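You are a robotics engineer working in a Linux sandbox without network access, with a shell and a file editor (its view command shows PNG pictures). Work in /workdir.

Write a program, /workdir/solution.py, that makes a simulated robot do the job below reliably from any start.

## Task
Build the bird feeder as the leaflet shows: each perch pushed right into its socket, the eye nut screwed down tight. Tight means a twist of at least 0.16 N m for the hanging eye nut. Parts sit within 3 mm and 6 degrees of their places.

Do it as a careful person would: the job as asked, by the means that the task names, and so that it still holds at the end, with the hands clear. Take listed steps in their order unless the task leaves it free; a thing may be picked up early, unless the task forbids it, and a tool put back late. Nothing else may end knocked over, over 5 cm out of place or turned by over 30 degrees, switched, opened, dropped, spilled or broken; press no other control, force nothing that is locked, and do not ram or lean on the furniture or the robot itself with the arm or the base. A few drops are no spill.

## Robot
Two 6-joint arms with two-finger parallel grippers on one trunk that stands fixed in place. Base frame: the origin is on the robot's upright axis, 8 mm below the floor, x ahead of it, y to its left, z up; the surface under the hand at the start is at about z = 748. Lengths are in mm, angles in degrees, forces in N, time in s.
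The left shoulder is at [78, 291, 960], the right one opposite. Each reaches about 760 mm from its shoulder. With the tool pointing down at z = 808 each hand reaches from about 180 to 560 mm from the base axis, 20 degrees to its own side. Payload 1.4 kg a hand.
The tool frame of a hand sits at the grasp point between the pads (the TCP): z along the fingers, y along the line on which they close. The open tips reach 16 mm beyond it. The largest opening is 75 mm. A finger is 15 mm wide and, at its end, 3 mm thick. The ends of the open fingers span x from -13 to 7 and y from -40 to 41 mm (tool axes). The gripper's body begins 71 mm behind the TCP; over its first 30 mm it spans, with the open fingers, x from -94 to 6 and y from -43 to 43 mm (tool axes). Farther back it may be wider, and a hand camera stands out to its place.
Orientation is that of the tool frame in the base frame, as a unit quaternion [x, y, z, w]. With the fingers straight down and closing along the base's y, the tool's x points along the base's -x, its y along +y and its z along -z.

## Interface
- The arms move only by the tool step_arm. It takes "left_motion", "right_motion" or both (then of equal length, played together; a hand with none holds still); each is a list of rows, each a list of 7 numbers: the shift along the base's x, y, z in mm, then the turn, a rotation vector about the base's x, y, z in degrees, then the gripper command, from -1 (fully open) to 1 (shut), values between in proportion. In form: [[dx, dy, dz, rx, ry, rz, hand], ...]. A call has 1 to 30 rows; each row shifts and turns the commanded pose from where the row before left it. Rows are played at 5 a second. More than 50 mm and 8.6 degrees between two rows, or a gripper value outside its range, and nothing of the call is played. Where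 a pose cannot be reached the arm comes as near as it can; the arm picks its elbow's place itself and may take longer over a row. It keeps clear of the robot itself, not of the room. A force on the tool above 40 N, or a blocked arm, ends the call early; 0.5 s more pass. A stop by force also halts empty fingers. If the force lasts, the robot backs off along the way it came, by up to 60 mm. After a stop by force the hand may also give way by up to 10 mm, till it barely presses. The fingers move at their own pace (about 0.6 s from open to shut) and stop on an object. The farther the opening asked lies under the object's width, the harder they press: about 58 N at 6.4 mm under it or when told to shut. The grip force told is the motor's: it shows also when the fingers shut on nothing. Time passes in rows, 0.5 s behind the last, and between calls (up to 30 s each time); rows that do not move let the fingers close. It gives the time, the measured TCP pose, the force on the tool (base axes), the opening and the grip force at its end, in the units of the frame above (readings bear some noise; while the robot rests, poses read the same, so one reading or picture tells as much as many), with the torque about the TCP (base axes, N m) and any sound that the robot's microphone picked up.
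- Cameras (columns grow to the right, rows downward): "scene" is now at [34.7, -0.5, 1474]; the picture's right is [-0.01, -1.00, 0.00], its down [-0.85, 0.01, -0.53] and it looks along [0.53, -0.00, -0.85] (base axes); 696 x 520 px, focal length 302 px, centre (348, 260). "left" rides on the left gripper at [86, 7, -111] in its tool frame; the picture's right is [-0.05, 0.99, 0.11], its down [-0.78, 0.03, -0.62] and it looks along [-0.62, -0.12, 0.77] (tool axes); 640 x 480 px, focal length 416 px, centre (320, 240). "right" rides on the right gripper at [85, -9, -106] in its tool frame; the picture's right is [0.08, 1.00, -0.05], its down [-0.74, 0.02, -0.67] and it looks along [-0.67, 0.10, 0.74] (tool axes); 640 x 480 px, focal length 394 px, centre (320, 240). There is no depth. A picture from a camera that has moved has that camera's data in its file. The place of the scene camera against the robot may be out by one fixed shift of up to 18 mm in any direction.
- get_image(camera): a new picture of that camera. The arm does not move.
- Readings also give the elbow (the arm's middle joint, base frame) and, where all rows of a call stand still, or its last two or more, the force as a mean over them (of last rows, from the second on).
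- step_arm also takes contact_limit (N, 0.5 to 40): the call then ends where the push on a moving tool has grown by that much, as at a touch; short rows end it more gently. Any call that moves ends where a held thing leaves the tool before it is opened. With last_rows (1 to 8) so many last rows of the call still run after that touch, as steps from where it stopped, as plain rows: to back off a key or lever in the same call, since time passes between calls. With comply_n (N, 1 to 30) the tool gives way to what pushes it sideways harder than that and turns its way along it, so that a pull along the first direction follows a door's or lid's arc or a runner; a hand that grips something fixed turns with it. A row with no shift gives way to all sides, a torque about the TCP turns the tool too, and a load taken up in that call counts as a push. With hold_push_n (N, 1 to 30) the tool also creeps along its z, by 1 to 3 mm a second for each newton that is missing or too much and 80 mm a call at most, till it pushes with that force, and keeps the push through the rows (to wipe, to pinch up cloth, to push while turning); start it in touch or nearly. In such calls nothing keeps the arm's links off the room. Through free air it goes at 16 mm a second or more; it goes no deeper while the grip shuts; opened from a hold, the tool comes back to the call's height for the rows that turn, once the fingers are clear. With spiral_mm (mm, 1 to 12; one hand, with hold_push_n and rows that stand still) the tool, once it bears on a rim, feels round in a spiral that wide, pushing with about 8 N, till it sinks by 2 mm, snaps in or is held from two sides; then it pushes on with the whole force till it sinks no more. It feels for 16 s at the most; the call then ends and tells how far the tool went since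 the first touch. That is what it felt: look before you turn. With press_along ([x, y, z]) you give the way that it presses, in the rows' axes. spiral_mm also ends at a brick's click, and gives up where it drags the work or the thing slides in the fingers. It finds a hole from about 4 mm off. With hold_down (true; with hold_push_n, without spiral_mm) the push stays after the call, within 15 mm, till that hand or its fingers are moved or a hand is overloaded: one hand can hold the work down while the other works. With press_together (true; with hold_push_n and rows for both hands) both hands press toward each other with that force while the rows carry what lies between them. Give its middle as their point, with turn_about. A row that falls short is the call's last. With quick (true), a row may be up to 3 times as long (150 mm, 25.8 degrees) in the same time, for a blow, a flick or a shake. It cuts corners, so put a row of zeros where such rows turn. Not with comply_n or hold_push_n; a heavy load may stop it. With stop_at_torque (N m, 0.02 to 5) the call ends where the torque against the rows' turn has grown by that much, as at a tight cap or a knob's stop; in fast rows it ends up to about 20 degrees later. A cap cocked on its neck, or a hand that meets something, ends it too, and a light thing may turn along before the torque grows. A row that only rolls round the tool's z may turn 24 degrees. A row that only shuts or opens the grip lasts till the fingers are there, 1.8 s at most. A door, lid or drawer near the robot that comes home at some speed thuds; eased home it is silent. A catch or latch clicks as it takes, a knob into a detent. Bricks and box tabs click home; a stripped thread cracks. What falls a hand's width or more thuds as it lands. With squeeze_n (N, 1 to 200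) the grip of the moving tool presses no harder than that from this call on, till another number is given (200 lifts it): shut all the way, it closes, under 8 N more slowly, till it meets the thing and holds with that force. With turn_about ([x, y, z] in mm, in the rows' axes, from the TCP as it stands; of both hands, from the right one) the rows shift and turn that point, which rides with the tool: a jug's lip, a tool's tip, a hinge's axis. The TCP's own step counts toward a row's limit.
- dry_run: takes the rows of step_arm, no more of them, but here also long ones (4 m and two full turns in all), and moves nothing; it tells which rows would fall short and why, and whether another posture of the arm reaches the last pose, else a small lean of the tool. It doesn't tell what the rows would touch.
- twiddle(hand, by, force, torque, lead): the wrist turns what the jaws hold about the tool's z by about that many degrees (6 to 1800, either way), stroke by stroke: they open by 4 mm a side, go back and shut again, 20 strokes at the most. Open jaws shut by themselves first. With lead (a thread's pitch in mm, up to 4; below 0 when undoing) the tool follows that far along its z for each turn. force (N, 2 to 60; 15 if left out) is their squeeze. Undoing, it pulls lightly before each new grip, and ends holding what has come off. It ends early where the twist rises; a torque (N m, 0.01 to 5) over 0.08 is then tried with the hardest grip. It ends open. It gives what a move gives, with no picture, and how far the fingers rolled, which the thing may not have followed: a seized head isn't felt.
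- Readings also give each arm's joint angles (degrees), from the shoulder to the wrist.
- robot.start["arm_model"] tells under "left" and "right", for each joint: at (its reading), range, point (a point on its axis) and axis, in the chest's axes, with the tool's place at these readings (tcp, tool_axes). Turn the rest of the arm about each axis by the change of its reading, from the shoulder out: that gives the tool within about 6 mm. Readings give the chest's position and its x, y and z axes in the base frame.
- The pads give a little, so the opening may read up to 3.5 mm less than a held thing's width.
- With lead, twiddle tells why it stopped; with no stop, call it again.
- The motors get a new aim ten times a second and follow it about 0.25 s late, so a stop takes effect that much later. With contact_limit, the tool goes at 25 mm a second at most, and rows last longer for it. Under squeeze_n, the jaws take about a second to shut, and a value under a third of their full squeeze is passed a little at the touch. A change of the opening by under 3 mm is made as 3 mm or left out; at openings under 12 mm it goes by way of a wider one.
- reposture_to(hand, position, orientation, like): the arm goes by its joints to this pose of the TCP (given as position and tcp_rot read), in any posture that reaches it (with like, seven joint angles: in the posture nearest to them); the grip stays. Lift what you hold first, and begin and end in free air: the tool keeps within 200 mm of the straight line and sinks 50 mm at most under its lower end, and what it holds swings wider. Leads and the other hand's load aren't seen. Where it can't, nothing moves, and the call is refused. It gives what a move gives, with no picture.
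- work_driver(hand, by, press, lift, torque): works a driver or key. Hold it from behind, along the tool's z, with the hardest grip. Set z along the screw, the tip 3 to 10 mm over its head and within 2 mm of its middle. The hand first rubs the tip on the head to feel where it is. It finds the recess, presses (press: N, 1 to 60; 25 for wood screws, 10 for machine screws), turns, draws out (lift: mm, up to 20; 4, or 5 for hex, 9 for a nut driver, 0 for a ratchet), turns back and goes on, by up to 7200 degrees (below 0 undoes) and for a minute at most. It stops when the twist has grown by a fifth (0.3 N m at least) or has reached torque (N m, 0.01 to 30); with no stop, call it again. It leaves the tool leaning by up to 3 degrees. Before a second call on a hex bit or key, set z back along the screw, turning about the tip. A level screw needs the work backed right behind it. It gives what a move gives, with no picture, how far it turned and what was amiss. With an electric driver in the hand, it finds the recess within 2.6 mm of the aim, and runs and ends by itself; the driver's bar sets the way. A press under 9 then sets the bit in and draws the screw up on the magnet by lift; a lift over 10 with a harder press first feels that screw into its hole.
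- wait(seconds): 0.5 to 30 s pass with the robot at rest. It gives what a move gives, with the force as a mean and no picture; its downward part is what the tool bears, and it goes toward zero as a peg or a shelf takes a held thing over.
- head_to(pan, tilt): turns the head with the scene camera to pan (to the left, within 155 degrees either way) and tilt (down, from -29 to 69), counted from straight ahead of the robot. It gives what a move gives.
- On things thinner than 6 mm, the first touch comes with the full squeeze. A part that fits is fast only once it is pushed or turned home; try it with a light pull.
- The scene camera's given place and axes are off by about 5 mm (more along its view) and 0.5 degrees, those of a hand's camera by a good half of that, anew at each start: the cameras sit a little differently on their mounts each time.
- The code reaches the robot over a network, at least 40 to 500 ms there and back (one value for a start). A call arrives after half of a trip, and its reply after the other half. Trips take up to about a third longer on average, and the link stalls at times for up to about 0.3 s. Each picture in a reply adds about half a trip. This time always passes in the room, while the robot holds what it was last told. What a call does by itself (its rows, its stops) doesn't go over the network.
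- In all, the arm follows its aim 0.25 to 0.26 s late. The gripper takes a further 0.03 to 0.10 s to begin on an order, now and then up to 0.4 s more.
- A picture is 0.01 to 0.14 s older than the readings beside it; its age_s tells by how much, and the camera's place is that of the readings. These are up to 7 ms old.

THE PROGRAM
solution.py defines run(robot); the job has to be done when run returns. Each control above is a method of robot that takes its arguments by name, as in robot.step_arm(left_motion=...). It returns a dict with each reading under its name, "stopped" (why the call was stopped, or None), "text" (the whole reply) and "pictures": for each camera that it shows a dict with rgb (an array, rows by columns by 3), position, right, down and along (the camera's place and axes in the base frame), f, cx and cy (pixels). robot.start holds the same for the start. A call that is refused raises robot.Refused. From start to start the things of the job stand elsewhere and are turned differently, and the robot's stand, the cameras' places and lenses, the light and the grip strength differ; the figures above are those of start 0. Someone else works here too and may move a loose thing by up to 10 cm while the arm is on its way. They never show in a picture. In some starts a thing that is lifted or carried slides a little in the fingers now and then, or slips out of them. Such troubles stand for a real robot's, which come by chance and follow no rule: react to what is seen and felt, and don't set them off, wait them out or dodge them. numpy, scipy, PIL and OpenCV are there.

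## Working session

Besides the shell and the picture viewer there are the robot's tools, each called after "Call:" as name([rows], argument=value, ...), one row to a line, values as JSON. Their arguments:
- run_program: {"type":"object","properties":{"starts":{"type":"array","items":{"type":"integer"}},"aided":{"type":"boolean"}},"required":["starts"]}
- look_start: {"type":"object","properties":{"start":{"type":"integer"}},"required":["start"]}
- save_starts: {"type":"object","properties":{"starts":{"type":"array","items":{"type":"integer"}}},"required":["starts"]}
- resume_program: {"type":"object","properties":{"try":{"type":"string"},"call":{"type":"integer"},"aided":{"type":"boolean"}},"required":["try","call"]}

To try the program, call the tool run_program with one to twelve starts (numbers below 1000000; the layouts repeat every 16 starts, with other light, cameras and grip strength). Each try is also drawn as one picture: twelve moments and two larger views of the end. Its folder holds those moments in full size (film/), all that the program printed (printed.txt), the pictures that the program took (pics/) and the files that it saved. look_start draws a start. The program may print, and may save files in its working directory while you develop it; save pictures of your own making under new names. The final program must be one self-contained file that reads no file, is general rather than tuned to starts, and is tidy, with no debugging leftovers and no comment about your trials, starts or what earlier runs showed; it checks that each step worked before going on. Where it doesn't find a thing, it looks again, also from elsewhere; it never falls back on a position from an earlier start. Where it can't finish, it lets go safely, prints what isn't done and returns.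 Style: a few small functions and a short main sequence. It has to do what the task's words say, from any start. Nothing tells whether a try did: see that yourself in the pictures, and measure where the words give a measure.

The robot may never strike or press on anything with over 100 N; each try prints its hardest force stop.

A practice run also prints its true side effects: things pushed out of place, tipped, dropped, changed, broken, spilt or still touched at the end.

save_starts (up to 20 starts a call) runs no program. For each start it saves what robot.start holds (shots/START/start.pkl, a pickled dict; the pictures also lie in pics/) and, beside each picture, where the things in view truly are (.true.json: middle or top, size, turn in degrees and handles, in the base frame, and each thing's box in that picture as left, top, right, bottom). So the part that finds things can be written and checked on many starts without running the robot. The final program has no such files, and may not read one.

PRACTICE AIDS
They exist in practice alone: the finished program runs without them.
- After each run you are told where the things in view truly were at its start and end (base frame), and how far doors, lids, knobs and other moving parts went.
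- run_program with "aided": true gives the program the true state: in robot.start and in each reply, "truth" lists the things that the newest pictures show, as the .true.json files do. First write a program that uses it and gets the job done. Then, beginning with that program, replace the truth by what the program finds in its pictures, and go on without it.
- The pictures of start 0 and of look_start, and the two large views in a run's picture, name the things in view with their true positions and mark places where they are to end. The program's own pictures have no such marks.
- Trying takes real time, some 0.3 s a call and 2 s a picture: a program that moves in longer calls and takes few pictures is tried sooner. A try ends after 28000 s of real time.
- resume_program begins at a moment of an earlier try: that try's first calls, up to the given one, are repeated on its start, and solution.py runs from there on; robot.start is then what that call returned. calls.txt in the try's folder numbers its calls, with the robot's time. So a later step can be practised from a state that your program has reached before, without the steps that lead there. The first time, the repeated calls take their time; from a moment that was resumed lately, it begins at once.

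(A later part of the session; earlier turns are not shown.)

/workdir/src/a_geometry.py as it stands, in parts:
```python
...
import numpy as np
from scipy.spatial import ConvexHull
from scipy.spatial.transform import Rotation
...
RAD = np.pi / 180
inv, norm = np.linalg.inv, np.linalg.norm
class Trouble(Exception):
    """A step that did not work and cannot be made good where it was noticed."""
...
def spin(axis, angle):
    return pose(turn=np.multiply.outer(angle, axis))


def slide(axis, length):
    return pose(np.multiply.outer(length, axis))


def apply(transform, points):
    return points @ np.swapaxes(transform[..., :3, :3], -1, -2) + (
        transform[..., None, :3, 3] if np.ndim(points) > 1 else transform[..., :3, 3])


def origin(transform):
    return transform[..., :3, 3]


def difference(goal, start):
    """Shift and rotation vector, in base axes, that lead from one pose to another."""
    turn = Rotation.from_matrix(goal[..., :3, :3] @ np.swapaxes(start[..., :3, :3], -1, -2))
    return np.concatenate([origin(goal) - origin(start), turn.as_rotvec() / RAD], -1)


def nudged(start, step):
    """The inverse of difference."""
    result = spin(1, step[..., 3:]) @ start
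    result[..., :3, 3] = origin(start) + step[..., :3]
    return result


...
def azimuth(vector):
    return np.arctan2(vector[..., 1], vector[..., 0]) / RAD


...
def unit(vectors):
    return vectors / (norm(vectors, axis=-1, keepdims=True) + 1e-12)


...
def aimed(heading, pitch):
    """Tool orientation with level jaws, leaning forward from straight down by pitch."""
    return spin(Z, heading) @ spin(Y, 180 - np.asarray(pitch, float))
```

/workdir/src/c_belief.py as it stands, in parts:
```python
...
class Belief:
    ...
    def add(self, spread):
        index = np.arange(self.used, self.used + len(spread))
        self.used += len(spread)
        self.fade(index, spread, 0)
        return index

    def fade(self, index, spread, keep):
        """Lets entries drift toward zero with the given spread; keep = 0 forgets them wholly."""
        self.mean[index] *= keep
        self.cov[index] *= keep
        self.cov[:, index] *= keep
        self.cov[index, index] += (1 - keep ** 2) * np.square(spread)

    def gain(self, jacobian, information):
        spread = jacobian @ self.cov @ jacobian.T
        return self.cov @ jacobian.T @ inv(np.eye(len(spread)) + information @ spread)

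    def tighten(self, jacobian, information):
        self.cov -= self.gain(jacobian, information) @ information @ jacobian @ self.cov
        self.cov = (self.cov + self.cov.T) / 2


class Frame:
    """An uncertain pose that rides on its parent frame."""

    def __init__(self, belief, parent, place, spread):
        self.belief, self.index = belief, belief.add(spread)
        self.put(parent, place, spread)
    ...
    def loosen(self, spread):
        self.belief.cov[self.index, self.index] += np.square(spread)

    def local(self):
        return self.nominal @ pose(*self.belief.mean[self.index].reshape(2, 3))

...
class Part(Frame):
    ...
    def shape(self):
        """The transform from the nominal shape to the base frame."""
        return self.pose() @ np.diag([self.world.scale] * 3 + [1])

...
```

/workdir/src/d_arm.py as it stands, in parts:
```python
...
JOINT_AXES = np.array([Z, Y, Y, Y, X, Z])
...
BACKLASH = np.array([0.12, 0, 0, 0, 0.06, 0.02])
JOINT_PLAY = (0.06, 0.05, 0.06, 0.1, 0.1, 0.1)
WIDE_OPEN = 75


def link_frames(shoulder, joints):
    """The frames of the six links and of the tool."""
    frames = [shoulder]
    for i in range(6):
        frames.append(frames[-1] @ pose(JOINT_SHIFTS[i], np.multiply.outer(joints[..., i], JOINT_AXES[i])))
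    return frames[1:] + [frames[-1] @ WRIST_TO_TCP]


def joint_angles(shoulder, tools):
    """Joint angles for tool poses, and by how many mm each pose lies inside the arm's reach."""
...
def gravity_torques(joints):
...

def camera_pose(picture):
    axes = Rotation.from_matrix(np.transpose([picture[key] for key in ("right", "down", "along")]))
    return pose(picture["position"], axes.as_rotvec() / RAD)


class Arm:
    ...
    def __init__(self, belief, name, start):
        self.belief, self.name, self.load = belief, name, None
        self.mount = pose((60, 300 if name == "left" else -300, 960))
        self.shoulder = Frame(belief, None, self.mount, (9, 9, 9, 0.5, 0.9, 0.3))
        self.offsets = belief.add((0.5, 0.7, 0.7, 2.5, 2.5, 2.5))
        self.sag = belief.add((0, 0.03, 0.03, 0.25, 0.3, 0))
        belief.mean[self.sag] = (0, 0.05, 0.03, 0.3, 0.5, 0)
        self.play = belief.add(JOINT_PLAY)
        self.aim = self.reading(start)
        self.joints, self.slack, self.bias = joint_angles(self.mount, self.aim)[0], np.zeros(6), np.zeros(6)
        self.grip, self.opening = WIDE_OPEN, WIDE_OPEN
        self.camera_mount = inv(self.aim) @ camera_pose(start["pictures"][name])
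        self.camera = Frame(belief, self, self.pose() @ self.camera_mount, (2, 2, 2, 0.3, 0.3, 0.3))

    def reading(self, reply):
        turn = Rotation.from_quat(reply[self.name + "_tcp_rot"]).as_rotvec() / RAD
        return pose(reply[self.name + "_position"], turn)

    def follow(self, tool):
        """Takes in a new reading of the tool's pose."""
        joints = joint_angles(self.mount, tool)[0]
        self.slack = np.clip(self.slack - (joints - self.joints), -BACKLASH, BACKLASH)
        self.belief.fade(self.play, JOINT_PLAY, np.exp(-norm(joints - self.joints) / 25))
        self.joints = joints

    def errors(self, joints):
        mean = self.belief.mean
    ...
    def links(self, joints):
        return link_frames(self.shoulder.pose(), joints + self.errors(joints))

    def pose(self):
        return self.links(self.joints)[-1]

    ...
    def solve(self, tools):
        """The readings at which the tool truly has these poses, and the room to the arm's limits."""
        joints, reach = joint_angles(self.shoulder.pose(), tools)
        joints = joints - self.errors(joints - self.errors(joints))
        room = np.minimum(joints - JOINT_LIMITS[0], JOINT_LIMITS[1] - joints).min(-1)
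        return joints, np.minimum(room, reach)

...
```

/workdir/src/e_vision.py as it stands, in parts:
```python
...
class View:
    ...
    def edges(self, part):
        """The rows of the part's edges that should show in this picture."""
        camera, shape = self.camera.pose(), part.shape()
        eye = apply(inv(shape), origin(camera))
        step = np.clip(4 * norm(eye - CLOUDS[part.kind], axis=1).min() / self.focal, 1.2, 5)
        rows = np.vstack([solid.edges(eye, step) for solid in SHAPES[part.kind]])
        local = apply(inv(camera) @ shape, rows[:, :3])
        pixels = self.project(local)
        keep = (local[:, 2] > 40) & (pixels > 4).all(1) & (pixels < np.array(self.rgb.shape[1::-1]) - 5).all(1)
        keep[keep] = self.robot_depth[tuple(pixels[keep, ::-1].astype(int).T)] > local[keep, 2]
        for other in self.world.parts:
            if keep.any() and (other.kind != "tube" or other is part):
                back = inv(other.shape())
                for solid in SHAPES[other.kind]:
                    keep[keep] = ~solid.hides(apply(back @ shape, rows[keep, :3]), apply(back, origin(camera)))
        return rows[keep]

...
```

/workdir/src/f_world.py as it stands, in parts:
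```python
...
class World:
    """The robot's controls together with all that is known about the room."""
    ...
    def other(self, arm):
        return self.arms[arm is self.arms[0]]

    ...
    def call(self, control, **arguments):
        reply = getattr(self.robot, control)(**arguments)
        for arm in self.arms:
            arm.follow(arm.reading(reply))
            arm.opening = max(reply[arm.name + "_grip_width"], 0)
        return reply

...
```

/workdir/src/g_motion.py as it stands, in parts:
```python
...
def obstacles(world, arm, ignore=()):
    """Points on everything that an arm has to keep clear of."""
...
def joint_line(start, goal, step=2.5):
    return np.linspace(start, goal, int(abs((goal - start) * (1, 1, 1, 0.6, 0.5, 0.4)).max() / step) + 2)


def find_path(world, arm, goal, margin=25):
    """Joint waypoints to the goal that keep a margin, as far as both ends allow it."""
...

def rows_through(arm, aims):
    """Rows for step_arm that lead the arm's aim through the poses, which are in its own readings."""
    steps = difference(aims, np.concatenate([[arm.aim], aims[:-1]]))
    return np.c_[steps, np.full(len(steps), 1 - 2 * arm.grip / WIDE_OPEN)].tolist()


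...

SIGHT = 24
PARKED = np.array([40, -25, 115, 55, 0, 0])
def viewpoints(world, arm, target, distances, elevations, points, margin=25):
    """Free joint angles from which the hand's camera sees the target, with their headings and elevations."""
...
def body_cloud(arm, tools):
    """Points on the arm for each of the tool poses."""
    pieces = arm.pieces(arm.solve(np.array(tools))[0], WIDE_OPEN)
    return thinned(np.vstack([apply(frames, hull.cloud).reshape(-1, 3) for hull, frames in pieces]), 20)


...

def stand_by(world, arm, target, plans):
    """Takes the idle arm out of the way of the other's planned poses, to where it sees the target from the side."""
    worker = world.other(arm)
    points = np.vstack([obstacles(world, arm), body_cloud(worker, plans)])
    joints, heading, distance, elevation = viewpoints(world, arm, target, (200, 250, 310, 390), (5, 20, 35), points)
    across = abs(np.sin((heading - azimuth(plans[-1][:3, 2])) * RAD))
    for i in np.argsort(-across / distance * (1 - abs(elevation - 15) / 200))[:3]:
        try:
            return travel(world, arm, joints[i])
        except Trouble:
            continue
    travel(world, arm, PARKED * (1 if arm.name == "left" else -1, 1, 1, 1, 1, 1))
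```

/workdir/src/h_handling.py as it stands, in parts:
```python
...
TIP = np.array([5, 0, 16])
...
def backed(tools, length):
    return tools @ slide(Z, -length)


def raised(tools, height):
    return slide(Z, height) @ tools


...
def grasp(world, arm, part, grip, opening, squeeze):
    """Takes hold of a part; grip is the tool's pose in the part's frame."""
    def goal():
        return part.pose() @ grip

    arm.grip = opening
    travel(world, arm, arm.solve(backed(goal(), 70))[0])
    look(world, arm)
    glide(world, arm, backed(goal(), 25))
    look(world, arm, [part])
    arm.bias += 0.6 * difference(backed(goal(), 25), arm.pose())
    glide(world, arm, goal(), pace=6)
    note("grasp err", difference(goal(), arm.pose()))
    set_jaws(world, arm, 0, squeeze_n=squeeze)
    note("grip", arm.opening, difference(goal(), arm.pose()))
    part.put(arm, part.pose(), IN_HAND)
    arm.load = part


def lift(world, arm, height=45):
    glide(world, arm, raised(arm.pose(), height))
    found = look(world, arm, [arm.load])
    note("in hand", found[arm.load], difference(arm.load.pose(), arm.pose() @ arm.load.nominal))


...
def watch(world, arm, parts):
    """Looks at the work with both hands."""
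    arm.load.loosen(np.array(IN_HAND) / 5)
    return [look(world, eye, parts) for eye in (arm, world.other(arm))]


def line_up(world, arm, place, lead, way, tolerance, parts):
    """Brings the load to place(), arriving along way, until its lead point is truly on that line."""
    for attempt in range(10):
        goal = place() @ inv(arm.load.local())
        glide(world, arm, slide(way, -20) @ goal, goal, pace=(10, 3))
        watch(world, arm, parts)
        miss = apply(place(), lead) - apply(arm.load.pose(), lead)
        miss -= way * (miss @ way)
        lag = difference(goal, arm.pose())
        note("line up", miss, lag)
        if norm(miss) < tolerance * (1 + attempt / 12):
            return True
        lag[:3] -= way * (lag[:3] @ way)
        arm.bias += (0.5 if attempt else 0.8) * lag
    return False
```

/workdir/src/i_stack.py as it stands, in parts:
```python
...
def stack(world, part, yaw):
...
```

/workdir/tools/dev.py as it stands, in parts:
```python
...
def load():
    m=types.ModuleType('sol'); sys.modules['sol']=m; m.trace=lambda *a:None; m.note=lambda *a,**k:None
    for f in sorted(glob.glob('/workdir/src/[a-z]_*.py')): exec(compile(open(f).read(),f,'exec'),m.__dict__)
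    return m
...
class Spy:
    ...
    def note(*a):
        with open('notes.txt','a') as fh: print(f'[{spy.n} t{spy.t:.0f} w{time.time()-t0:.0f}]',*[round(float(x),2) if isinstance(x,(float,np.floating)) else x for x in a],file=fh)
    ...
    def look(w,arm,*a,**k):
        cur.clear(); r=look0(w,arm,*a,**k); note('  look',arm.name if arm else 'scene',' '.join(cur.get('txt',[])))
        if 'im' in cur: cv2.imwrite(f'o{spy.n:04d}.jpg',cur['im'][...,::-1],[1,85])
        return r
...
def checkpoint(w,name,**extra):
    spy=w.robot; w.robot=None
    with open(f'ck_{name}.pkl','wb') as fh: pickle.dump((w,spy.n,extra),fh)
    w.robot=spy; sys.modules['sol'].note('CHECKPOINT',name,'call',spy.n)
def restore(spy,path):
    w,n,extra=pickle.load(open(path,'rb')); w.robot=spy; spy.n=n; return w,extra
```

View /workdir/tmp/m.png

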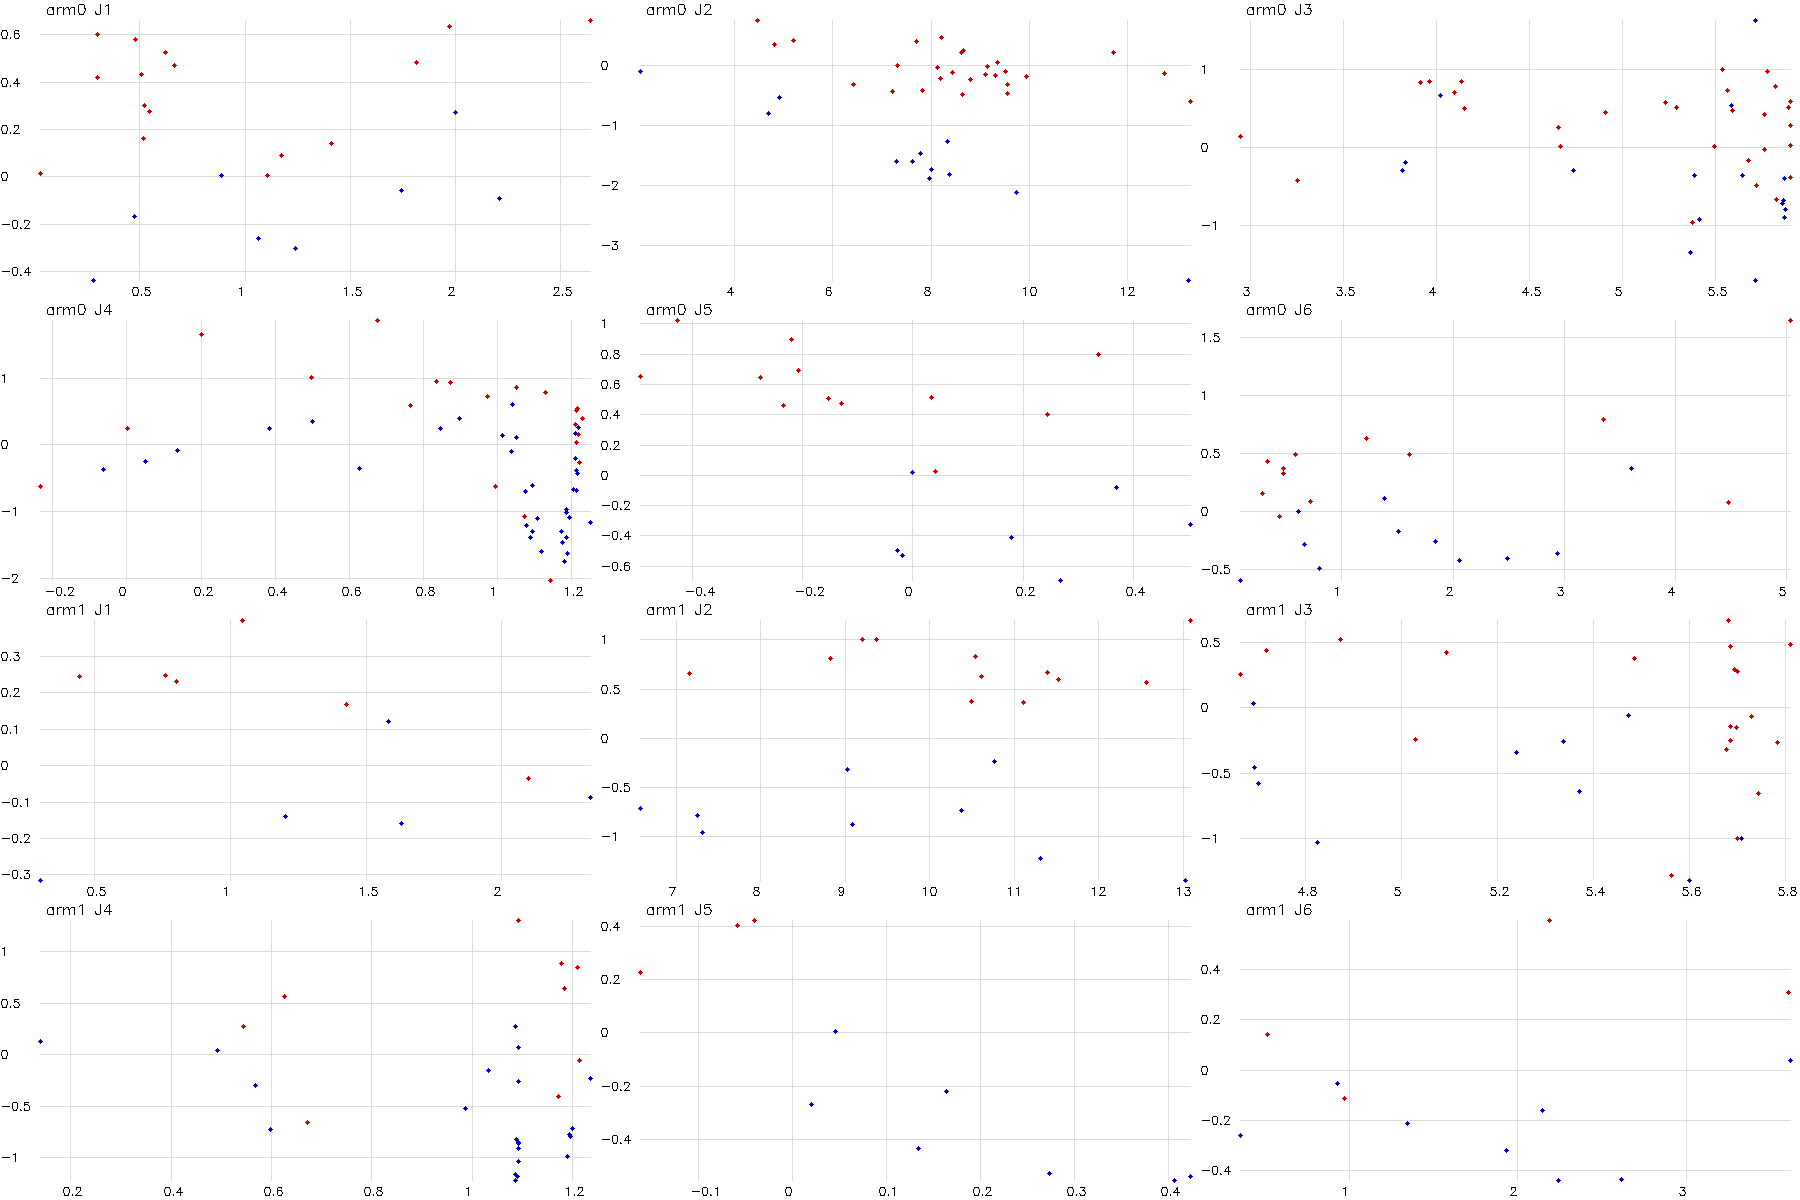

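```bash
cd /workdir && cp -r src tmp/src_v1 && python - <<'E'
import re
p='src/c_belief.py'; s=open(p).read()
s=s.replace('''        self.cov = (self.cov + self.cov.T) / 2

''','''        self.cov = (self.cov + self.cov.T) / 2

    def observe(self, jacobian, misfit, noise):
        information = np.diag(1 / np.square(noise))
        self.mean = self.mean + self.gain(jacobian, information) @ information @ misfit
        self.tighten(jacobian, information)

''',1)
open(p,'w').write(s)
p='src/d_arm.py'; s=open(p).read()
s=s.replace('''WIDE_OPEN = 75
''','''STIFFNESS = np.array([80, 80, 80, 10, 10, 10]) * RAD * 1000
WIDE_OPEN = 75
''')
s=s.replace('''def camera_pose(picture):''','''def yielding(joints, force):
    """By how much the joints' commands must lead for the tool to exert this force."""
    frames = link_frames(np.eye(4), joints)
    levers = [np.cross(frame[..., :3, :3] @ axis, origin(frames[-1]) - origin(frame))
              for frame, axis in zip(frames, JOINT_AXES)]
    return np.stack([(lever * force).sum(-1) for lever in levers], -1) / STIFFNESS


class Lag(Belief):
    """Learns how far the soft joints stay behind their commands, from weight and from friction."""
    LOCAL = np.array([0.1, 0.25, 0.3, 0.5, 0.15, 0.1])

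    def __init__(self):
        super().__init__(24)
        self.local = self.add(self.LOCAL)
        self.add([0, 0.06, 0.06, 0.3, 0.3, 0] + [0.1] * 6 + [0, 0.02, 0.02, 0.1, 0, 0])
        self.mean[12:] = [0.22, 0.25, 0.25, 0.35, 0.38, 0.28, 0, 0.06, 0.04, 0.1, 0, 0]

    def terms(self, joints, sides):
        torques = gravity_torques(joints)
        return np.stack(np.broadcast_arrays(1, torques, sides, sides * abs(torques)), -2)

    def predict(self, joints, sides):
        """The lag at these angles for joints that slide upward (side 1) or downward (-1)."""
        return (self.terms(joints, sides) * self.mean.reshape(4, 6)).sum(-2)

    def learn(self, joints, sides, lag, noise):
        misfit = lag - self.predict(joints, sides)
        self.observe(np.hstack([np.diag(term) for term in self.terms(joints, sides)]), misfit.clip(-1, 1), noise)


def camera_pose(picture):''')
s=s.replace('''self.slack, self.bias = joint_angles(self.mount, self.aim)[0], np.zeros(6), np.zeros(6)''','''self.slack, self.lag = joint_angles(self.mount, self.aim)[0], np.zeros(6), Lag()''')
s=s.replace('''        self.joints = joints

    def errors''','''        self.lag.fade(self.lag.local, Lag.LOCAL, np.exp(-norm(joints - self.joints) / 150))
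        self.joints = joints

    def errors''')
open(p,'w').write(s)
p='src/g_motion.py'; s=open(p).read()
a=s.index('def rows_through'); b=s.index('SIGHT = 24')
s=s[:a]+'''def rows_for(arm, commands):
    """Rows for step_arm that lead the arm's aim through these joint commands."""
    aims = np.concatenate([[arm.aim], link_frames(arm.mount, commands)[-1]])
    return np.c_[difference(aims[1:], aims[:-1]), np.full(len(commands), 1 - 2 * arm.grip / WIDE_OPEN)]


def play(world, commands, **options):
    """Plays rows of joint commands, for one arm or for both, and tells whether all were played."""
    rows = np.array([rows_for(arm, joints) for arm, joints in commands.items()])
    splits = np.maximum(norm(rows[..., :3], axis=2) / 49, norm(rows[..., 3:6], axis=2) / 8.5).max(0).astype(int) + 1
    rows[..., :6] /= splits[:, None]
    rows = np.repeat(rows, splits, 1)
    for first in range(0, rows.shape[1], 30):
        motions = {arm.name + "_motion": own[first:first + 30].tolist() for arm, own in zip(commands, rows)}
        reply = world.call("step_arm", **motions, **options)
        if reply["stopped"] or "out of reach" in reply["text"]:
            note("STOPPED", reply["text"])
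            for arm in commands:
                arm.aim = arm.reading(reply)
                arm.lag.fade(arm.lag.local, 2 * Lag.LOCAL, 0)
            return False
    for arm, joints in commands.items():
        arm.aim = link_frames(arm.mount, joints[-1])[-1]
    return True


def paced(arm, line, pace, turn):
    """Thins a dense line of joint angles out to rows of at most that shift and turn, which start and end gently."""
    tools = link_frames(arm.mount, line)[-1]
    steps = difference(tools[1:], tools[:-1])
    progress = np.r_[0, np.cumsum(np.maximum(norm(steps[:, :3], axis=1) / pace, norm(steps[:, 3:], axis=1) / turn))]
    count = int(progress[-1] + 2)
    speeds = np.minimum(np.minimum(np.arange(count), np.arange(count)[::-1]) + 1, 2)
    where = np.cumsum(speeds) / speeds.sum() * progress[-1]
    return np.transpose([np.interp(where, progress, angles) for angles in line.T])


def follow(world, arm, legs, noise=None, force=0):
    """Leads the joints along legs of rows, ahead of them by their lag. With noise given, the lag is learnt anew."""
    starts = [arm.joints] + [leg[-1] for leg in legs]
    sides = [np.clip((leg[-1] - start) / 0.15, -1, 1) for leg, start in zip(legs, starts)]
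    commands = np.vstack([leg + arm.lag.predict(leg, side) + yielding(leg, force) for leg, side in zip(legs, sides)])
    played = play(world, {arm: commands})
    if played and noise:
        slid = abs(starts[-1] - starts[-2]) > 0.3
        arm.lag.learn(arm.joints, sides[-1], commands[-1] - arm.joints, np.where(slid, noise, 9))
    return played


def travel(world, arm, goal):
    """Goes through free air to these joint angles."""
    path = find_path(world, arm, goal)
    legs = [paced(arm, joint_line(start, end), 40, 8) for start, end in zip(path, path[1:])]
    if not follow(world, arm, legs, 0.35):
        raise Trouble(f"the {arm.name} arm was stopped on its way")


def glide(world, arm, *tools, pace=12, free=True, force=0):
    """Goes straight through true tool poses, at one pace (mm a row) or at one for each. free: nothing is touched."""
    start, joints, legs = arm.pose(), arm.joints, []
    for tool, step in zip(tools, np.broadcast_to(pace, len(tools))):
        way = difference(tool, start)
        shares = np.linspace(0, 1, int(norm(way) / 30) + 2)[1:, None]
        line = np.vstack([joints, arm.solve(nudged(np.array([start] * len(shares)), shares * way))[0]])
        rows = paced(arm, line, step, 5)
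        legs += np.array_split(rows, min(len(shares), len(rows)))
        start, joints = tool, line[-1]
    return follow(world, arm, legs, 0.13 * free, force)


def set_jaws(world, arm, opening, **options):
    arm.grip = opening
    play(world, {arm: joint_angles(arm.mount, np.array([arm.aim] * 2))[0]}, **options)


'''+s[b:]
open(p,'w').write(s)
E
cat > exp.py <<'E'
def experiment(robot):
    w=World(robot); L,R=w.arms; rng=np.random.default_rng(1); out=[]
    import pickle
    for a,T,way in ((R,pose((520,-60,870))@aimed(90,40),Y),(L,pose((480,170,870))@aimed(-90,40),-Y),(R,pose((520,30,1000))@aimed(35,58),-Z)):
        travel(w,a,a.solve(slide(way,-20)@T)[0])
        for i in range(16):
            mode=i%4; rec=[]
            G=pose(rng.normal(size=3))@T
            glide(w,a,slide(way,-12)@G,G,pace=(8,(2,4)[mode%2])); rec.append(difference(a.pose(),G))
            glide(w,a,G,pace=3); rec.append(difference(a.pose(),G))
            glide(w,a,G,pace=3); rec.append(difference(a.pose(),G))
            glide(w,a,slide(way,5)@G,pace=(2,5)[mode//2]); rec.append(difference(a.pose(),slide(way,5)@G))
            out.append(rec); note(a.name,mode,*[r[:3] for r in rec])
        note(a.lag.mean.reshape(4,6))
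        travel(w,a,PARKED*(1 if a is L else -1,1,1,1,1,1))
    pickle.dump(out,open('servo.pkl','wb'))
E
python - <<'E'
import sys,pickle,numpy as np; sys.path.insert(0,'/workdir/tools')
import dev; S=dev.load()
class R:
    start=pickle.load(open('/workdir/shots/3/start.pkl','rb'))
    def step_arm(s,**k): print({a:np.round(b,2) for a,b in k.items()}); return R.start
w=S.World(R()); a=w.arms[0]; S.glide(w,a,S.slide(S.Z,-70)@a.pose(),S.slide(S.Z,-65)@a.pose(),pace=(12,3))
print(S.yielding(a.joints,25*S.X))
E
```

```text
{'left_motion': array([[-1.900e-01,  0.000e+00, -1.007e+01,  1.000e-02,  6.600e-01,
         0.000e+00, -1.000e+00],
       [-1.200e-01,  0.000e+00, -1.167e+01, -0.000e+00, -0.000e+00,
         0.000e+00, -1.000e+00],
       [-1.200e-01,  0.000e+00, -1.167e+01, -0.000e+00, -0.000e+00,
         0.000e+00, -1.000e+00],
       [-1.200e-01,  0.000e+00, -1.166e+01, -0.000e+00, -0.000e+00,
        -0.000e+00, -1.000e+00],
       [-1.200e-01,  0.000e+00, -1.166e+01, -0.000e+00, -0.000e+00,
        -0.000e+00, -1.000e+00],
       [-1.200e-01,  0.000e+00, -1.165e+01, -0.000e+00, -0.000e+00,
        -0.000e+00, -1.000e+00],
       [-2.500e-01,  0.000e+00, -5.780e+00, -0.000e+00, -0.000e+00,
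        -0.000e+00, -1.000e+00],
       [ 2.930e+00, -2.000e-02,  9.540e+00, -1.000e-02, -1.320e+00,
        -0.000e+00, -1.000e+00],
       [-6.000e-02,  0.000e+00,  2.510e+00,  0.000e+00,  0.000e+00,
        -0.000e+00, -1.000e+00],
       [-4.000e-02,  0.000e+00,  1.250e+00,  0.000e+00,  0.000e+00,
        -0.000e+00, -1.000e+00]])}
[ 5.37147933e-03  2.29175726e-01 -4.47235080e+00 -3.44321460e+01
 -1.91434070e-01  6.30222064e-02]
```

Call:
run_program(starts=[3,4])

```text
start 3: the program ran to its end; ended at 309 s after 198 calls; force stops 0; side effects: none; picture: runs/017_start3/film.png
truly, at the start (base frame, mm): feeder base middle [528.0, 56.0, 877.0], turned 102.0 degrees; seed cone middle [348.0, 401.0, 766.0], turned 148.0 degrees; port ring middle [538.0, 329.0, 778.0], turned 7.0 degrees; wooden perch middle [415.0, -125.0, 763.0], turned -93.0 degrees; wooden perch middle [452.0, -127.0, 763.0], turned 87.0 degrees; seed tube middle [483.0, 235.0, 774.0], turned 26.0 degrees; port ring middle [490.0, 419.0, 778.0], turned 49.0 degrees; wooden perch middle [489.0, -129.0, 763.0], turned -93.0 degrees; wooden perch middle [527.0, -131.0, 763.0], turned -91.0 degrees; seed tube middle [445.0, 526.0, 774.0], turned -17.0 degrees; tube lid middle [607.0, -241.0, 760.0], turned -165.0 degrees; rain roof middle [435.0, -279.0, 767.0], turned 172.0 degrees; hanging eye nut middle [601.0, -124.0, 756.0], turned -21.0 degrees; perch rest middle [471.0, -128.0, 755.0], turned -93.0 degrees
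truly, at the end (base frame, mm): feeder base middle [528.0, 56.0, 877.0], turned 102.0 degrees; seed cone middle [348.0, 401.0, 766.0], turned 148.0 degrees; port ring middle [538.0, 329.0, 778.0], turned 7.0 degrees; wooden perch middle [415.0, -125.0, 763.0], turned -93.0 degrees; wooden perch middle [452.0, -127.0, 763.0], turned 87.0 degrees; seed tube middle [483.0, 235.0, 774.0], turned 26.0 degrees; port ring middle [490.0, 419.0, 778.0], turned 49.0 degrees; wooden perch middle [489.0, -129.0, 763.0], turned -93.0 degrees; wooden perch middle [527.0, -131.0, 763.0], turned -91.0 degrees; seed tube middle [445.0, 526.0, 774.0], turned -17.0 degrees; tube lid middle [607.0, -241.0, 760.0], turned -165.0 degrees; rain roof middle [435.0, -279.0, 767.0], turned 172.0 degrees; hanging eye nut middle [601.0, -124.0, 756.0], turned -21.0 degrees

start 4: the program ran to its end; ended at 342 s after 198 calls; force stops 0; side effects: none; picture: runs/017_start4/film.png
truly, at the start (base frame, mm): feeder base middle [366.0, 108.0, 860.0], turned 155.0 degrees; seed cone middle [290.0, 362.0, 759.0], turned -154.0 degrees; port ring middle [401.0, 233.0, 770.0], turned 10.0 degrees; wooden perch middle [289.0, -93.0, 758.0], turned -91.0 degrees; wooden perch middle [327.0, -93.0, 758.0], turned 90.0 degrees; seed tube middle [410.0, 338.0, 766.0], turned -41.0 degrees; port ring middle [543.0, 163.0, 770.0], turned -8.0 degrees; wooden perch middle [366.0, -93.0, 758.0], turned 90.0 degrees; wooden perch middle [405.0, -93.0, 758.0], turned -90.0 degrees; seed tube middle [378.0, 466.0, 766.0], turned -98.0 degrees; tube lid middle [334.0, -221.0, 753.0], turned -171.0 degrees; rain roof middle [551.0, -13.0, 759.0], turned 153.0 degrees; hanging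 eye nut middle [498.0, -200.0, 749.0], turned 50.0 degrees; perch rest middle [347.0, -93.0, 750.0], turned -90.0 degrees
truly, at the end (base frame, mm): feeder base middle [366.0, 108.0, 860.0], turned 155.0 degrees; seed cone middle [290.0, 362.0, 759.0], turned -154.0 degrees; port ring middle [401.0, 233.0, 770.0], turned 10.0 degrees; wooden perch middle [289.0, -93.0, 758.0], turned -91.0 degrees; wooden perch middle [327.0, -93.0, 758.0], turned 90.0 degrees; seed tube middle [410.0, 338.0, 766.0], turned -41.0 degrees; port ring middle [543.0, 163.0, 770.0], turned -8.0 degrees; wooden perch middle [366.0, -93.0, 758.0], turned 90.0 degrees; wooden perch middle [405.0, -93.0, 758.0], turned -90.0 degrees; seed tube middle [378.0, 466.0, 766.0], turned -98.0 degrees; tube lid middle [334.0, -221.0, 753.0], turned -171.0 degrees; rain roof middle [551.0, -13.0, 759.0], turned 153.0 degrees; hanging eye nut middle [498.0, -200.0, 749.0], turned 50.0 degrees
```

```bash
cd /workdir && cat runs/017_start3/notes.txt | cut -c1-140; python - <<'E'
import pickle,numpy as np
np.set_printoptions(suppress=True,precision=2,linewidth=200)
for s in (3,4):
    o=np.array(pickle.load(open(f'runs/017_start{s}/servo.pkl','rb'))).reshape(3,16,4,6)
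    for g in range(3):
        lat=[0,2] if g<2 else [0,1]
        d=np.linalg.norm(o[g][...,lat],axis=-1)
        print(s,g,'rms lateral by stage',np.sqrt((d[1:]**2).mean(0)),'max',d[1:].max(0),'first',d[0],'pace2/4',np.sqrt((d[2::2,0]**2).mean()).round(2),np.sqrt((d[1::2,0]**2).mean()).round(2),'rot',o[g][...,3:].std())
E
grep -A3 "^\[.*\] \[\[" runs/017_start4/notes.txt
```

```text
[5 t10 w6] right 0 [ 0.89 -0.25 -2.05] [-1.17 -0.65 -1.56] [-1.05 -0.65 -1.78] [-0.92 -1.55  0.99]
[9 t16 w9] right 1 [1.19 2.06 1.27] [2.95 1.22 2.03] [-0.46 -0.5  -0.56] [0.71 0.65 0.36]
[13 t22 w13] right 2 [0.8  2.22 1.27] [-0.24 -1.26  0.87] [1.21 0.41 2.54] [-0.04 -0.72  0.75]
[17 t28 w16] right 3 [-0.93  1.28  0.12] [ 0.03 -0.6   0.77] [ 0.77 -0.05  0.85] [ 2.22 -0.27  0.42]
[21 t34 w20] right 0 [-1.27  0.18 -0.86] [ 0.27 -1.22 -0.48] [ 1.81 -0.85  1.73] [2.05 0.52 2.67]
[25 t40 w24] right 1 [-1.33  0.91 -1.27] [ 0.62 -1.11  1.1 ] [ 1.75 -0.56  1.58] [-3.67 -0.67  0.86]
[29 t46 w28] right 2 [-0.3   1.16 -0.09] [ 0.63 -0.42  1.02] [-0.77 -1.76 -1.6 ] [-1.82 -0.28 -1.05]
[33 t52 w31] right 3 [-1.81  1.21 -0.98] [ 0.6  -0.12  1.31] [ 0.88 -0.19  1.53] [3.19 0.16 0.23]
[37 t58 w35] right 0 [-0.89  1.29 -1.33] [ 0.62 -0.2  -0.15] [ 0.18 -0.25 -0.22] [ 0.4  -4.33 -0.21]
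[41 t64 w38] right 1 [-0.5  -1.05  0.43] [-0.24 -1.18 -0.44] [ 1.28 -0.57  0.21] [ 0.25 -1.76  0.71]
[45 t70 w42] right 2 [-0.31  0.93 -0.24] [ 1.82 -1.02  0.6 ] [ 0.05 -1.6   1.66] [ 0.84 -0.92 -0.8 ]
[49 t76 w45] right 3 [0.78 1.77 0.48] [ 1.32 -1.02  0.63] [ 1.45 -0.87  0.43] [ 0.47  0.31 -0.22]
[53 t82 w49] right 0 [1.03 1.57 0.64] [3.26 0.28 2.02] [-0.81 -1.86 -0.15] [ 2.32  0.61 -0.08]
[57 t88 w53] right 1 [ 0.27  1.33 -1.91] [ 0.66 -0.86 -1.66] [-0.84 -1.53 -1.06] [ 2.96  0.28 -0.95]
[61 t94 w57] right 2 [-2.13 -0.25 -1.93] [ 0.83 -1.42  1.72] [ 0.32 -1.6  -1.26] [-2.02 -2.18 -0.73]
[65 t100 w60] right 3 [-0.89  0.28  0.04] [ 2.04 -0.81  1.  ] [-0.11 -1.59  0.24] [ 1.55 -0.97 -0.95]
[65 t100 w60] [[ 0.16 -0.15  0.24 -0.75 -0.    0.39]
 [ 0.   -0.03  0.01  0.06 -0.04  0.  ]
 [ 0.31  0.23  0.14  0.37  0.4   0.4 ]
 [ 0.    0.05  0.02  0.11  0.    0.  ]]
[71 t113 w68] left 0 [-1.9   0.57 -1.5 ] [ 0.1   0.26 -0.7 ] [-0.61  0.26 -0.93] [-0.04  2.42 -1.91]
[75 t119 w72] left 1 [-2.56 -1.78 -0.93] [ 1.4  -0.13  1.29] [ 0.75  0.47 -0.4 ] [ 0.09  2.66 -0.06]
[79 t125 w75] left 2 [-0.54 -0.84 -1.09] [-1.84 -0.74 -0.62] [ 1.52 -0.38  1.06] [ 0.24  1.84 -1.11]
[83 t130 w79] left 3 [-2.58 -1.23 -2.37] [ 2.22 -0.04  0.66] [-3.19  0.82 -0.79] [-0.37  0.52 -2.57]
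[87 t138 w83] left 0 [-1.68 -0.45 -4.4 ] [-2.74  1.64 -2.18] [1.33 1.18 1.41] [-0.15  1.1  -0.99]
[91 t144 w87] left 1 [-2.26 -0.7  -2.83] [-3.17  1.41 -1.67] [ 0.1   0.97 -0.69] [ 0.85 -0.23 -0.05]
[95 t150 w91] left 2 [-2.75 -1.37 -3.12] [ 0.67  0.64 -0.17] [ 0.74  0.62 -0.05] [-0.78  1.93 -1.66]
[99 t156 w94] left 3 [-3.64 -1.21 -2.37] [0.67 0.67 0.68] [1.87 0.5  0.08] [ 0.8   0.35 -0.99]
[103 t162 w98] left 0 [-1.44 -1.52 -1.9 ] [3.   0.16 2.4 ] [ 0.66  0.42 -0.88] [ 0.66  0.78 -0.8 ]
[107 t168 w102] left 1 [-1.85 -1.22 -0.39] [1.58 0.27 1.16] [1.23 0.32 1.05] [ 0.61 -0.28 -1.03]
[111 t174 w106] left 2 [-3.   -0.06 -2.48] [3.55 0.97 1.6 ] [ 0.04  1.21 -1.88] [-0.26 -0.37 -1.16]
[115 t180 w110] left 3 [-0.57 -0.97 -1.87] [-1.03  1.12 -1.35] [-0.16  0.94 -0.52] [-1.24 -0.34 -2.5 ]
[119 t186 w114] left 0 [-3.02 -1.27 -3.15] [ 0.44  0.72 -1.79] [ 0.64  0.04 -0.02] [-0.45  0.53  0.34]
[123 t192 w117] left 1 [-1.43 -0.86  0.5 ] [0.98 0.33 0.37] [-0.17  0.5  -2.05] [ 1.29 -0.92  0.81]
[127 t199 w121] left 2 [-0.45 -2.76 -1.88] [-0.58  0.35 -1.62] [-0.29  0.31 -1.12] [ 1.59  3.17 -0.34]
[131 t204 w125] left 3 [-0.36 -0.54 -1.54] [ 0.18  0.84 -0.44] [ 0.67  0.74 -0.56] [-0.37  0.93 -0.06]
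[131 t204 w125] [[-0.04 -0.11  0.13 -0.1   0.04 -0.03]
 [ 0.   -0.01  0.    0.23 -0.09  0.  ]
 [ 0.24  0.28  0.15  0.13  0.41  0.32]
 [ 0.    0.07  0.02  0.04  0.    0.  ]]
[137 t219 w134] right 0 [ 1.33 -1.92  2.1 ] [-0.48 -2.95 -1.94] [ 1.61 -1.43 -0.4 ] [ 1.87 -1.09  2.89]
[141 t224 w138] right 1 [ 0.32 -0.39  1.72] [ 0.28 -0.26  0.22] [-0.34 -1.77 -1.25] [ 1.33 -0.    1.  ]
[145 t230 w142] right 2 [ 1.24 -1.38 -0.05] [ 0.84 -1.26 -0.24] [ 0.84 -1.26 -0.24] [1.81 0.13 2.52]
[149 t236 w145] right 3 [ 0.52  0.04 -1.01] [ 0.2   0.72 -1.01] [ 1.04 -0.29 -1.51] [ 0.81 -0.88 -0.9 ]
[153 t242 w149] right 0 [ 0.28 -0.88  0.05] [ 0.17 -0.9   0.05] [ 0.03 -0.46  0.15] [ 0.62 -0.44  0.13]
[157 t248 w153] right 1 [ 1.85 -1.17  0.51] [ 1.28 -0.39  1.41] [ 0.48 -0.66 -0.47] [ 0.4  -0.71 -0.06]
[161 t254 w157] right 2 [ 0.89 -0.69 -2.11] [ 1.49 -1.15 -1.22] [-0.14 -0.63 -0.89] [ 0.79 -0.78  0.89]
[165 t259 w160] right 3 [-1.25 -0.51  0.25] [-0.31 -1.38  0.14] [-0.3  -1.68 -0.45] [ 0.76 -0.48  3.01]
[169 t265 w164] right 0 [0.47 0.68 0.72] [ 0.06 -1.63 -0.74] [ 2.06 -1.99  0.93] [ 0.6  -0.84 -0.86]
[173 t271 w168] right 1 [ 1.11 -1.36  1.84] [ 1.   -0.53  2.72] [ 0.98 -0.19  0.22] [1.66 0.29 1.7 ]
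[177 t277 w172] right 2 [ 0.48 -0.2   0.03] [ 0.81 -0.17 -1.18] [ 0.68 -0.36 -1.27] [ 1.32 -0.06  1.51]
[181 t282 w175] right 3 [ 0.41 -1.1  -1.03] [ 0.43 -1.18 -0.53] [ 0.38 -1.33 -0.52] [ 0.98 -0.07  2.04]
[185 t288 w179] right 0 [ 1.04 -0.61 -0.45] [-0.02 -1.65 -1.21] [ 0.05 -1.4  -1.42] [ 1.65 -0.34  3.13]
[189 t294 w182] right 1 [ 1.34 -0.28 -0.97] [ 0.37 -0.99 -1.34] [ 0.42 -0.81 -1.55] [ 0.68 -0.57  0.54]
[193 t300 w186] right 2 [-0.   -0.02  0.59] [ 0.22 -0.06  0.99] [ 1.38 -0.88  1.27] [ 0.37 -0.62  0.99]
[197 t305 w189] right 3 [ 1.31 -0.68 -0.31] [ 0.5  -1.26 -0.98] [ 0.02 -0.37 -0.58] [ 0.81 -0.29  0.4 ]
[197 t305 w189] [[ 0.04 -0.12  0.24 -0.21  0.14  0.05]
 [ 0.   -0.02  0.    0.16 -0.02  0.  ]
 [ 0.31  0.28  0.1   0.4   0.35  0.4 ]
 [ 0.    0.05  0.04  0.01  0.    0.  ]]
3 0 rms lateral by stage [1.52 1.88 1.61 2.19] max [2.87 3.84 2.81 3.77] first [2.23 1.94 2.06 1.36] pace2/4 1.56 1.47 rot 0.21514350788512496
3 1 rms lateral by stage [3.15 2.36 1.59 1.46] max [4.71 3.89 3.29 2.79] first [2.43 0.71 1.11 1.91] pace2/4 3.48 2.83 rot 0.22834105084907366
3 2 rms lateral by stage [1.26 1.24 1.37 1.19] max [2.19 1.88 2.86 1.82] first [2.33 2.99 2.15 2.16] pace2/4 1.07 1.4 rot 0.15911359240525755
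4 0 rms lateral by stage [1.69 1.55 1.59 2.37] max [2.84 3.24 3.35 4.77] first [2.38 1.71 1.52 2.43] pace2/4 1.57 1.79 rot 0.20490748719423776
4 1 rms lateral by stage [1.54 1.4  1.47 1.54] max [2.69 2.2  2.39 2.64] first [1.38 1.79 0.42 0.94] pace2/4 1.3 1.72 rot 0.18150921654930624
4 2 rms lateral by stage [1.42 1.6  1.29 1.13] max [2.63 2.37 1.73 1.6 ] first [1.41 1.37 1.23 1.16] pace2/4 1.5 1.35 rot 0.18569418754765818
[65 t110 w64] [[ 0.15 -0.12  0.15 -0.08  0.    0.34]
 [ 0.   -0.02 -0.02  0.15  0.04  0.  ]
 [ 0.25  0.25  0.19  0.35  0.4   0.31]
 [ 0.    0.06  0.03  0.09  0.    0.  ]]
--
[131 t224 w133] [[-0.15 -0.11 -0.05 -0.26  0.   -0.15]
 [ 0.   -0.02 -0.04  0.16 -0.01  0.  ]
 [ 0.27  0.27  0.15  0.23  0.38  0.3 ]
 [ 0.    0.07  0.02  0.07  0.    0.  ]]
--
[197 t338 w201] [[ 0.1   0.03 -0.14 -0.1   0.09  0.04]
 [ 0.   -0.01 -0.03  0.2  -0.    0.  ]
 [ 0.25  0.26  0.16  0.38  0.42  0.31]
 [ 0.    0.06  0.05 -0.06  0.    0.  ]]
```

```bash
cd /workdir && python - <<'E'
p='src/d_arm.py'; s=open(p).read()
a=s.index('def yielding'); b=s.index('class Lag')
s=s[:a]+'''def levers(frames, point):
    """How fast each joint moves the point, in mm a radian."""
    return np.stack([np.cross(frame[..., :3, :3] @ axis, point - origin(frame))
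                     for frame, axis in zip(frames, JOINT_AXES)], -2)


def yielding(joints, force):
    """By how much the joints' commands must lead for the tool to exert this force."""
    frames = link_frames(np.eye(4), joints)
    return (levers(frames, origin(frames[-1])) * force).sum(-1) / STIFFNESS


'''+s[b:]
open(p,'w').write(s)

p='src/e_vision.py'; s=open(p).read()
s=s.replace('''        keep[keep] = self.robot_depth[tuple(pixels[keep, ::-1].astype(int).T)] > local[keep, 2]
''','''        if not (part.kind == "perch" and part.parent is self.camera.parent):
            keep[keep] = self.robot_depth[tuple(pixels[keep, ::-1].astype(int).T)] > local[keep, 2]
''')
open(p,'w').write(s)

p='src/g_motion.py'; s=open(p).read()
s=s.replace('''def set_jaws''','''def jog(world, arm, step, rows=2, free=True):
    """Turns some joints by a small step, while the others stay stuck by their friction."""
    step = step + (arm.slack + BACKLASH * np.sign(step)) * (step != 0)
    return follow(world, arm, [arm.joints + np.outer(np.arange(1, rows + 1) / rows, step)], 0.15 * free)


def set_jaws''')
a=s.index('def stand_by')
s=s[:a]+'''def in_sight(eyes, target, points):
    """Which of the eyes see the target past all the points."""
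    rays = unit(eyes - target)[:, None] * np.arange(14, 170, 5)[:, None]
    return cKDTree(points).query(target + rays, distance_upper_bound=6.5)[0].min(1) > 6.5


def stand_by(world, arm, target, plans):
    """Takes the idle arm out of the way of the other's planned poses, to where it sees the target from the side."""
    worker, parts = world.other(arm), obstacles(world, arm, [world.other(arm)])
    points = np.vstack([obstacles(world, arm), body_cloud(worker, plans)])
    joints, heading, distance, elevation = viewpoints(world, arm, target, (190, 240, 300, 390), (5, 20, 35), points)
    if len(joints):
        eyes = origin(arm.links(joints)[-1] @ arm.camera_mount)
        across = abs(np.sin((heading - azimuth(plans[-1][:3, 2])) * RAD))
        scores = across / distance * (1 - abs(elevation - 15) / 200) * (0.1 + in_sight(eyes, target, parts))
        for i in np.argsort(-scores)[:3]:
            try:
                note("stand by", heading[i], distance[i], elevation[i], scores[i] * 200)
                return travel(world, arm, joints[i])
            except Trouble:
                continue
    travel(world, arm, PARKED * (1 if arm.name == "left" else -1, 1, 1, 1, 1, 1))


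'''
open(p,'w').write(s)
p='src/a_geometry.py'; s=open(p).read()
s=s.replace('import ConvexHull','import ConvexHull, cKDTree'); open(p,'w').write(s)

p='src/h_handling.py'; s=open(p).read()
s=s.replace('''    arm.bias += 0.6 * difference(backed(goal(), 25), arm.pose())
''','')
a=s.index('def line_up')
s=s[:a]+'''def line_up(world, arm, place, lead, way, tolerance, parts):
    """Hovers until one joint alone would bring the load's lead point to where it is at place().

    Slowly moving joints stick and jump. So only the wrist corrects, and only one joint makes the last
    stretch. Gives that joint's step for each mm along way, and the gap that is left."""
    fresh = False
    for attempt in range(24):
        point = apply(arm.load.pose(), lead)
        speeds, miss = levers(arm.links(arm.joints), point) * RAD, apply(place(), lead) - point
        joint = abs(unit(speeds[:3]) @ way).argmax()
        course, gap = speeds[joint] / (speeds[joint] @ way), miss @ way
        aside = np.eye(3) - np.outer(course, way)
        note("line up", joint, "gap", gap, aside @ miss, fresh)
        if norm(aside @ miss) > 5 or not 2.5 < gap < 11:
            glide(world, arm, slide(course, -7) @ place() @ inv(arm.load.local()), pace=6)
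            fresh = False
        elif norm(aside @ miss) > tolerance * (1 + attempt / 24):
            step = np.linalg.lstsq(np.vstack([aside @ speeds[3:].T, 0.4 * np.eye(3)]), np.r_[aside @ miss, 0, 0, 0])[0]
            moving = abs(step) >= min(0.15, abs(step).max())
            jog(world, arm, np.r_[0, 0, 0, moving * np.sign(step) * np.maximum(abs(step), 0.2)])
            fresh = False
        elif fresh:
            return np.eye(6)[joint] / (speeds[joint] @ way), gap
        else:
            watch(world, arm, parts)
            fresh = True
    raise Trouble(f"the {arm.load.kind} could not be lined up")


'''
open(p,'w').write(s)
p='tools/dev.py'; s=open(p).read()
s=s.replace("w.robot=spy; spy.n=n; return w,extra","w.robot=spy; spy.n=n\n    for a in w.arms:\n        if not hasattr(a,'lag'): a.lag=sys.modules['sol'].Lag()\n    return w,extra")
open(p,'w').write(s)
E
cat > exp.py <<'E'
def experiment(robot):
    w,_=dev.restore(robot,'/workdir/runs/013_start3/ck_ring1.pkl')
    L,R=w.arms; base,cone,ring=w.stack; s=w.scale
    end=1 if ring.pose()[1,0]<0 else -1
    def sock(r):
        T=ring.pose()@spin(Z,0 if end<0 else 180)
        return pose(apply(T,np.array((-r*s,0,SOCKET_HEIGHT*s))),azimuth(T[:3,0])*Z)   # x points inward
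    perch=w.all('perch')[1]
    if perch.pose()[1,0]<0: perch.put(w.table,perch.pose()@spin(Z,180),(1,1,.5,0,.5,1))
    grip=pose((-12*s,0,-7.5))@aimed(0,40)@pose(-TIP)
    plans=[perch.pose()@grip,backed(perch.pose()@grip,70),sock(95)@grip,sock(65)@grip]
    stand_by(w,L,origin(sock(58)),plans)
    grasp(w,R,perch,grip,26,58); perch.put(R,perch.pose(),(2,1,2,0,3,1)); lift(w,R)
    place=lambda d:sock(SOCKET_MOUTH+PERCH_HALF-d/s)
    travel(w,R,R.solve(raised(place(-12),30)@inv(perch.local()))[0])
    watch(w,R,[base,ring,perch])
    way=sock(0)[:3,0]
    step,gap=line_up(w,R,lambda:place(1),35*s*X,way,.8,[base,ring,perch])
    dev.checkpoint(w,'lined',end=end)
    def report(tag):
        base.loosen((2,2,0,0,0,0)); ring.loosen((.1,.1,.1,.3,.3,2)); watch(w,R,[base,ring,perch])
        M=inv(place(0))@perch.pose()
        note('in',tag,'tip',apply(M,35*s*X)-35*s*X,difference(M,np.eye(4))[3:],'base',origin(base.pose()),'ring',difference(ring.local(),ring.nominal),robot.last['right_contact_force'],robot.last['text'].split('\n')[0],[k for k in robot.last if 'sound' in k or 'hear' in k])
        return M[0,3]
    jog(w,R,step*(gap+3),3,False); d=report('thrust')
    for F in (0,1,2,3,4,5):
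        glide(w,R,place(min(d+3,18*s))@inv(perch.local()),pace=2,free=False,force=F*way); d=report(F)
        if F==1: dev.checkpoint(w,'engaged',end=end)
    glide(w,R,R.pose(),free=False)
    set_jaws(w,R,26); R.load=None; perch.put(ring,perch.pose(),(2,.5,.5,0,2,2)); glide(w,R,backed(R.pose(),70)); look(w,R); look(w,L)
    note('end',difference(inv(place(0))@perch.pose(),np.eye(4)))
    dev.checkpoint(w,'one')
E
```

```text
(no output)
```

Call:
resume_program(try="013_start3", call=84)

```text
start 3: the program ran to its end; ended at 153 s after 42 calls; force stops 0; side effects: bf ring1 is still touched; picture: runs/018_start3/film.png
truly, at the start (base frame, mm): feeder base middle [528.0, 56.0, 877.0], turned 102.0 degrees; seed cone middle [348.0, 401.0, 766.0], turned 148.0 degrees; port ring middle [538.0, 329.0, 778.0], turned 7.0 degrees; wooden perch middle [415.0, -125.0, 763.0], turned -93.0 degrees; wooden perch middle [452.0, -127.0, 763.0], turned 87.0 degrees; seed tube middle [483.0, 235.0, 774.0], turned 26.0 degrees; port ring middle [490.0, 419.0, 778.0], turned 49.0 degrees; wooden perch middle [489.0, -129.0, 763.0], turned -93.0 degrees; wooden perch middle [527.0, -131.0, 763.0], turned -91.0 degrees; seed tube middle [445.0, 526.0, 774.0], turned -17.0 degrees; tube lid middle [607.0, -241.0, 760.0], turned -165.0 degrees; rain roof middle [435.0, -279.0, 767.0], turned 172.0 degrees; hanging eye nut middle [601.0, -124.0, 756.0], turned -21.0 degrees; perch rest middle [471.0, -128.0, 755.0], turned -93.0 degrees
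truly, at the end (base frame, mm): feeder base middle [545.0, 82.0, 877.0], turned 98.0 degrees; port ring middle [543.0, 82.0, 784.0], turned -59.0 degrees; wooden perch middle [415.0, -125.0, 763.0], turned -93.0 degrees; wooden perch middle [528.0, 13.0, 765.0], turned 94.0 degrees; seed tube middle [483.0, 235.0, 774.0], turned 26.0 degrees; port ring middle [490.0, 419.0, 778.0], turned 49.0 degrees; wooden perch middle [489.0, -129.0, 763.0], turned -93.0 degrees; wooden perch middle [527.0, -131.0, 763.0], turned -91.0 degrees; seed tube middle [445.0, 526.0, 774.0], turned -17.0 degrees; tube lid middle [607.0, -241.0, 760.0], turned -165.0 degrees; rain roof middle [435.0, -279.0, 767.0], turned 172.0 degrees; hanging eye nut middle [601.0, -124.0, 756.0], turned -21.0 degrees; perch rest middle [471.0, -128.0, 755.0], turned -93.0 degrees; leaflet middle [832.0, 17.0, 880.0], turned -78.0 degrees
```

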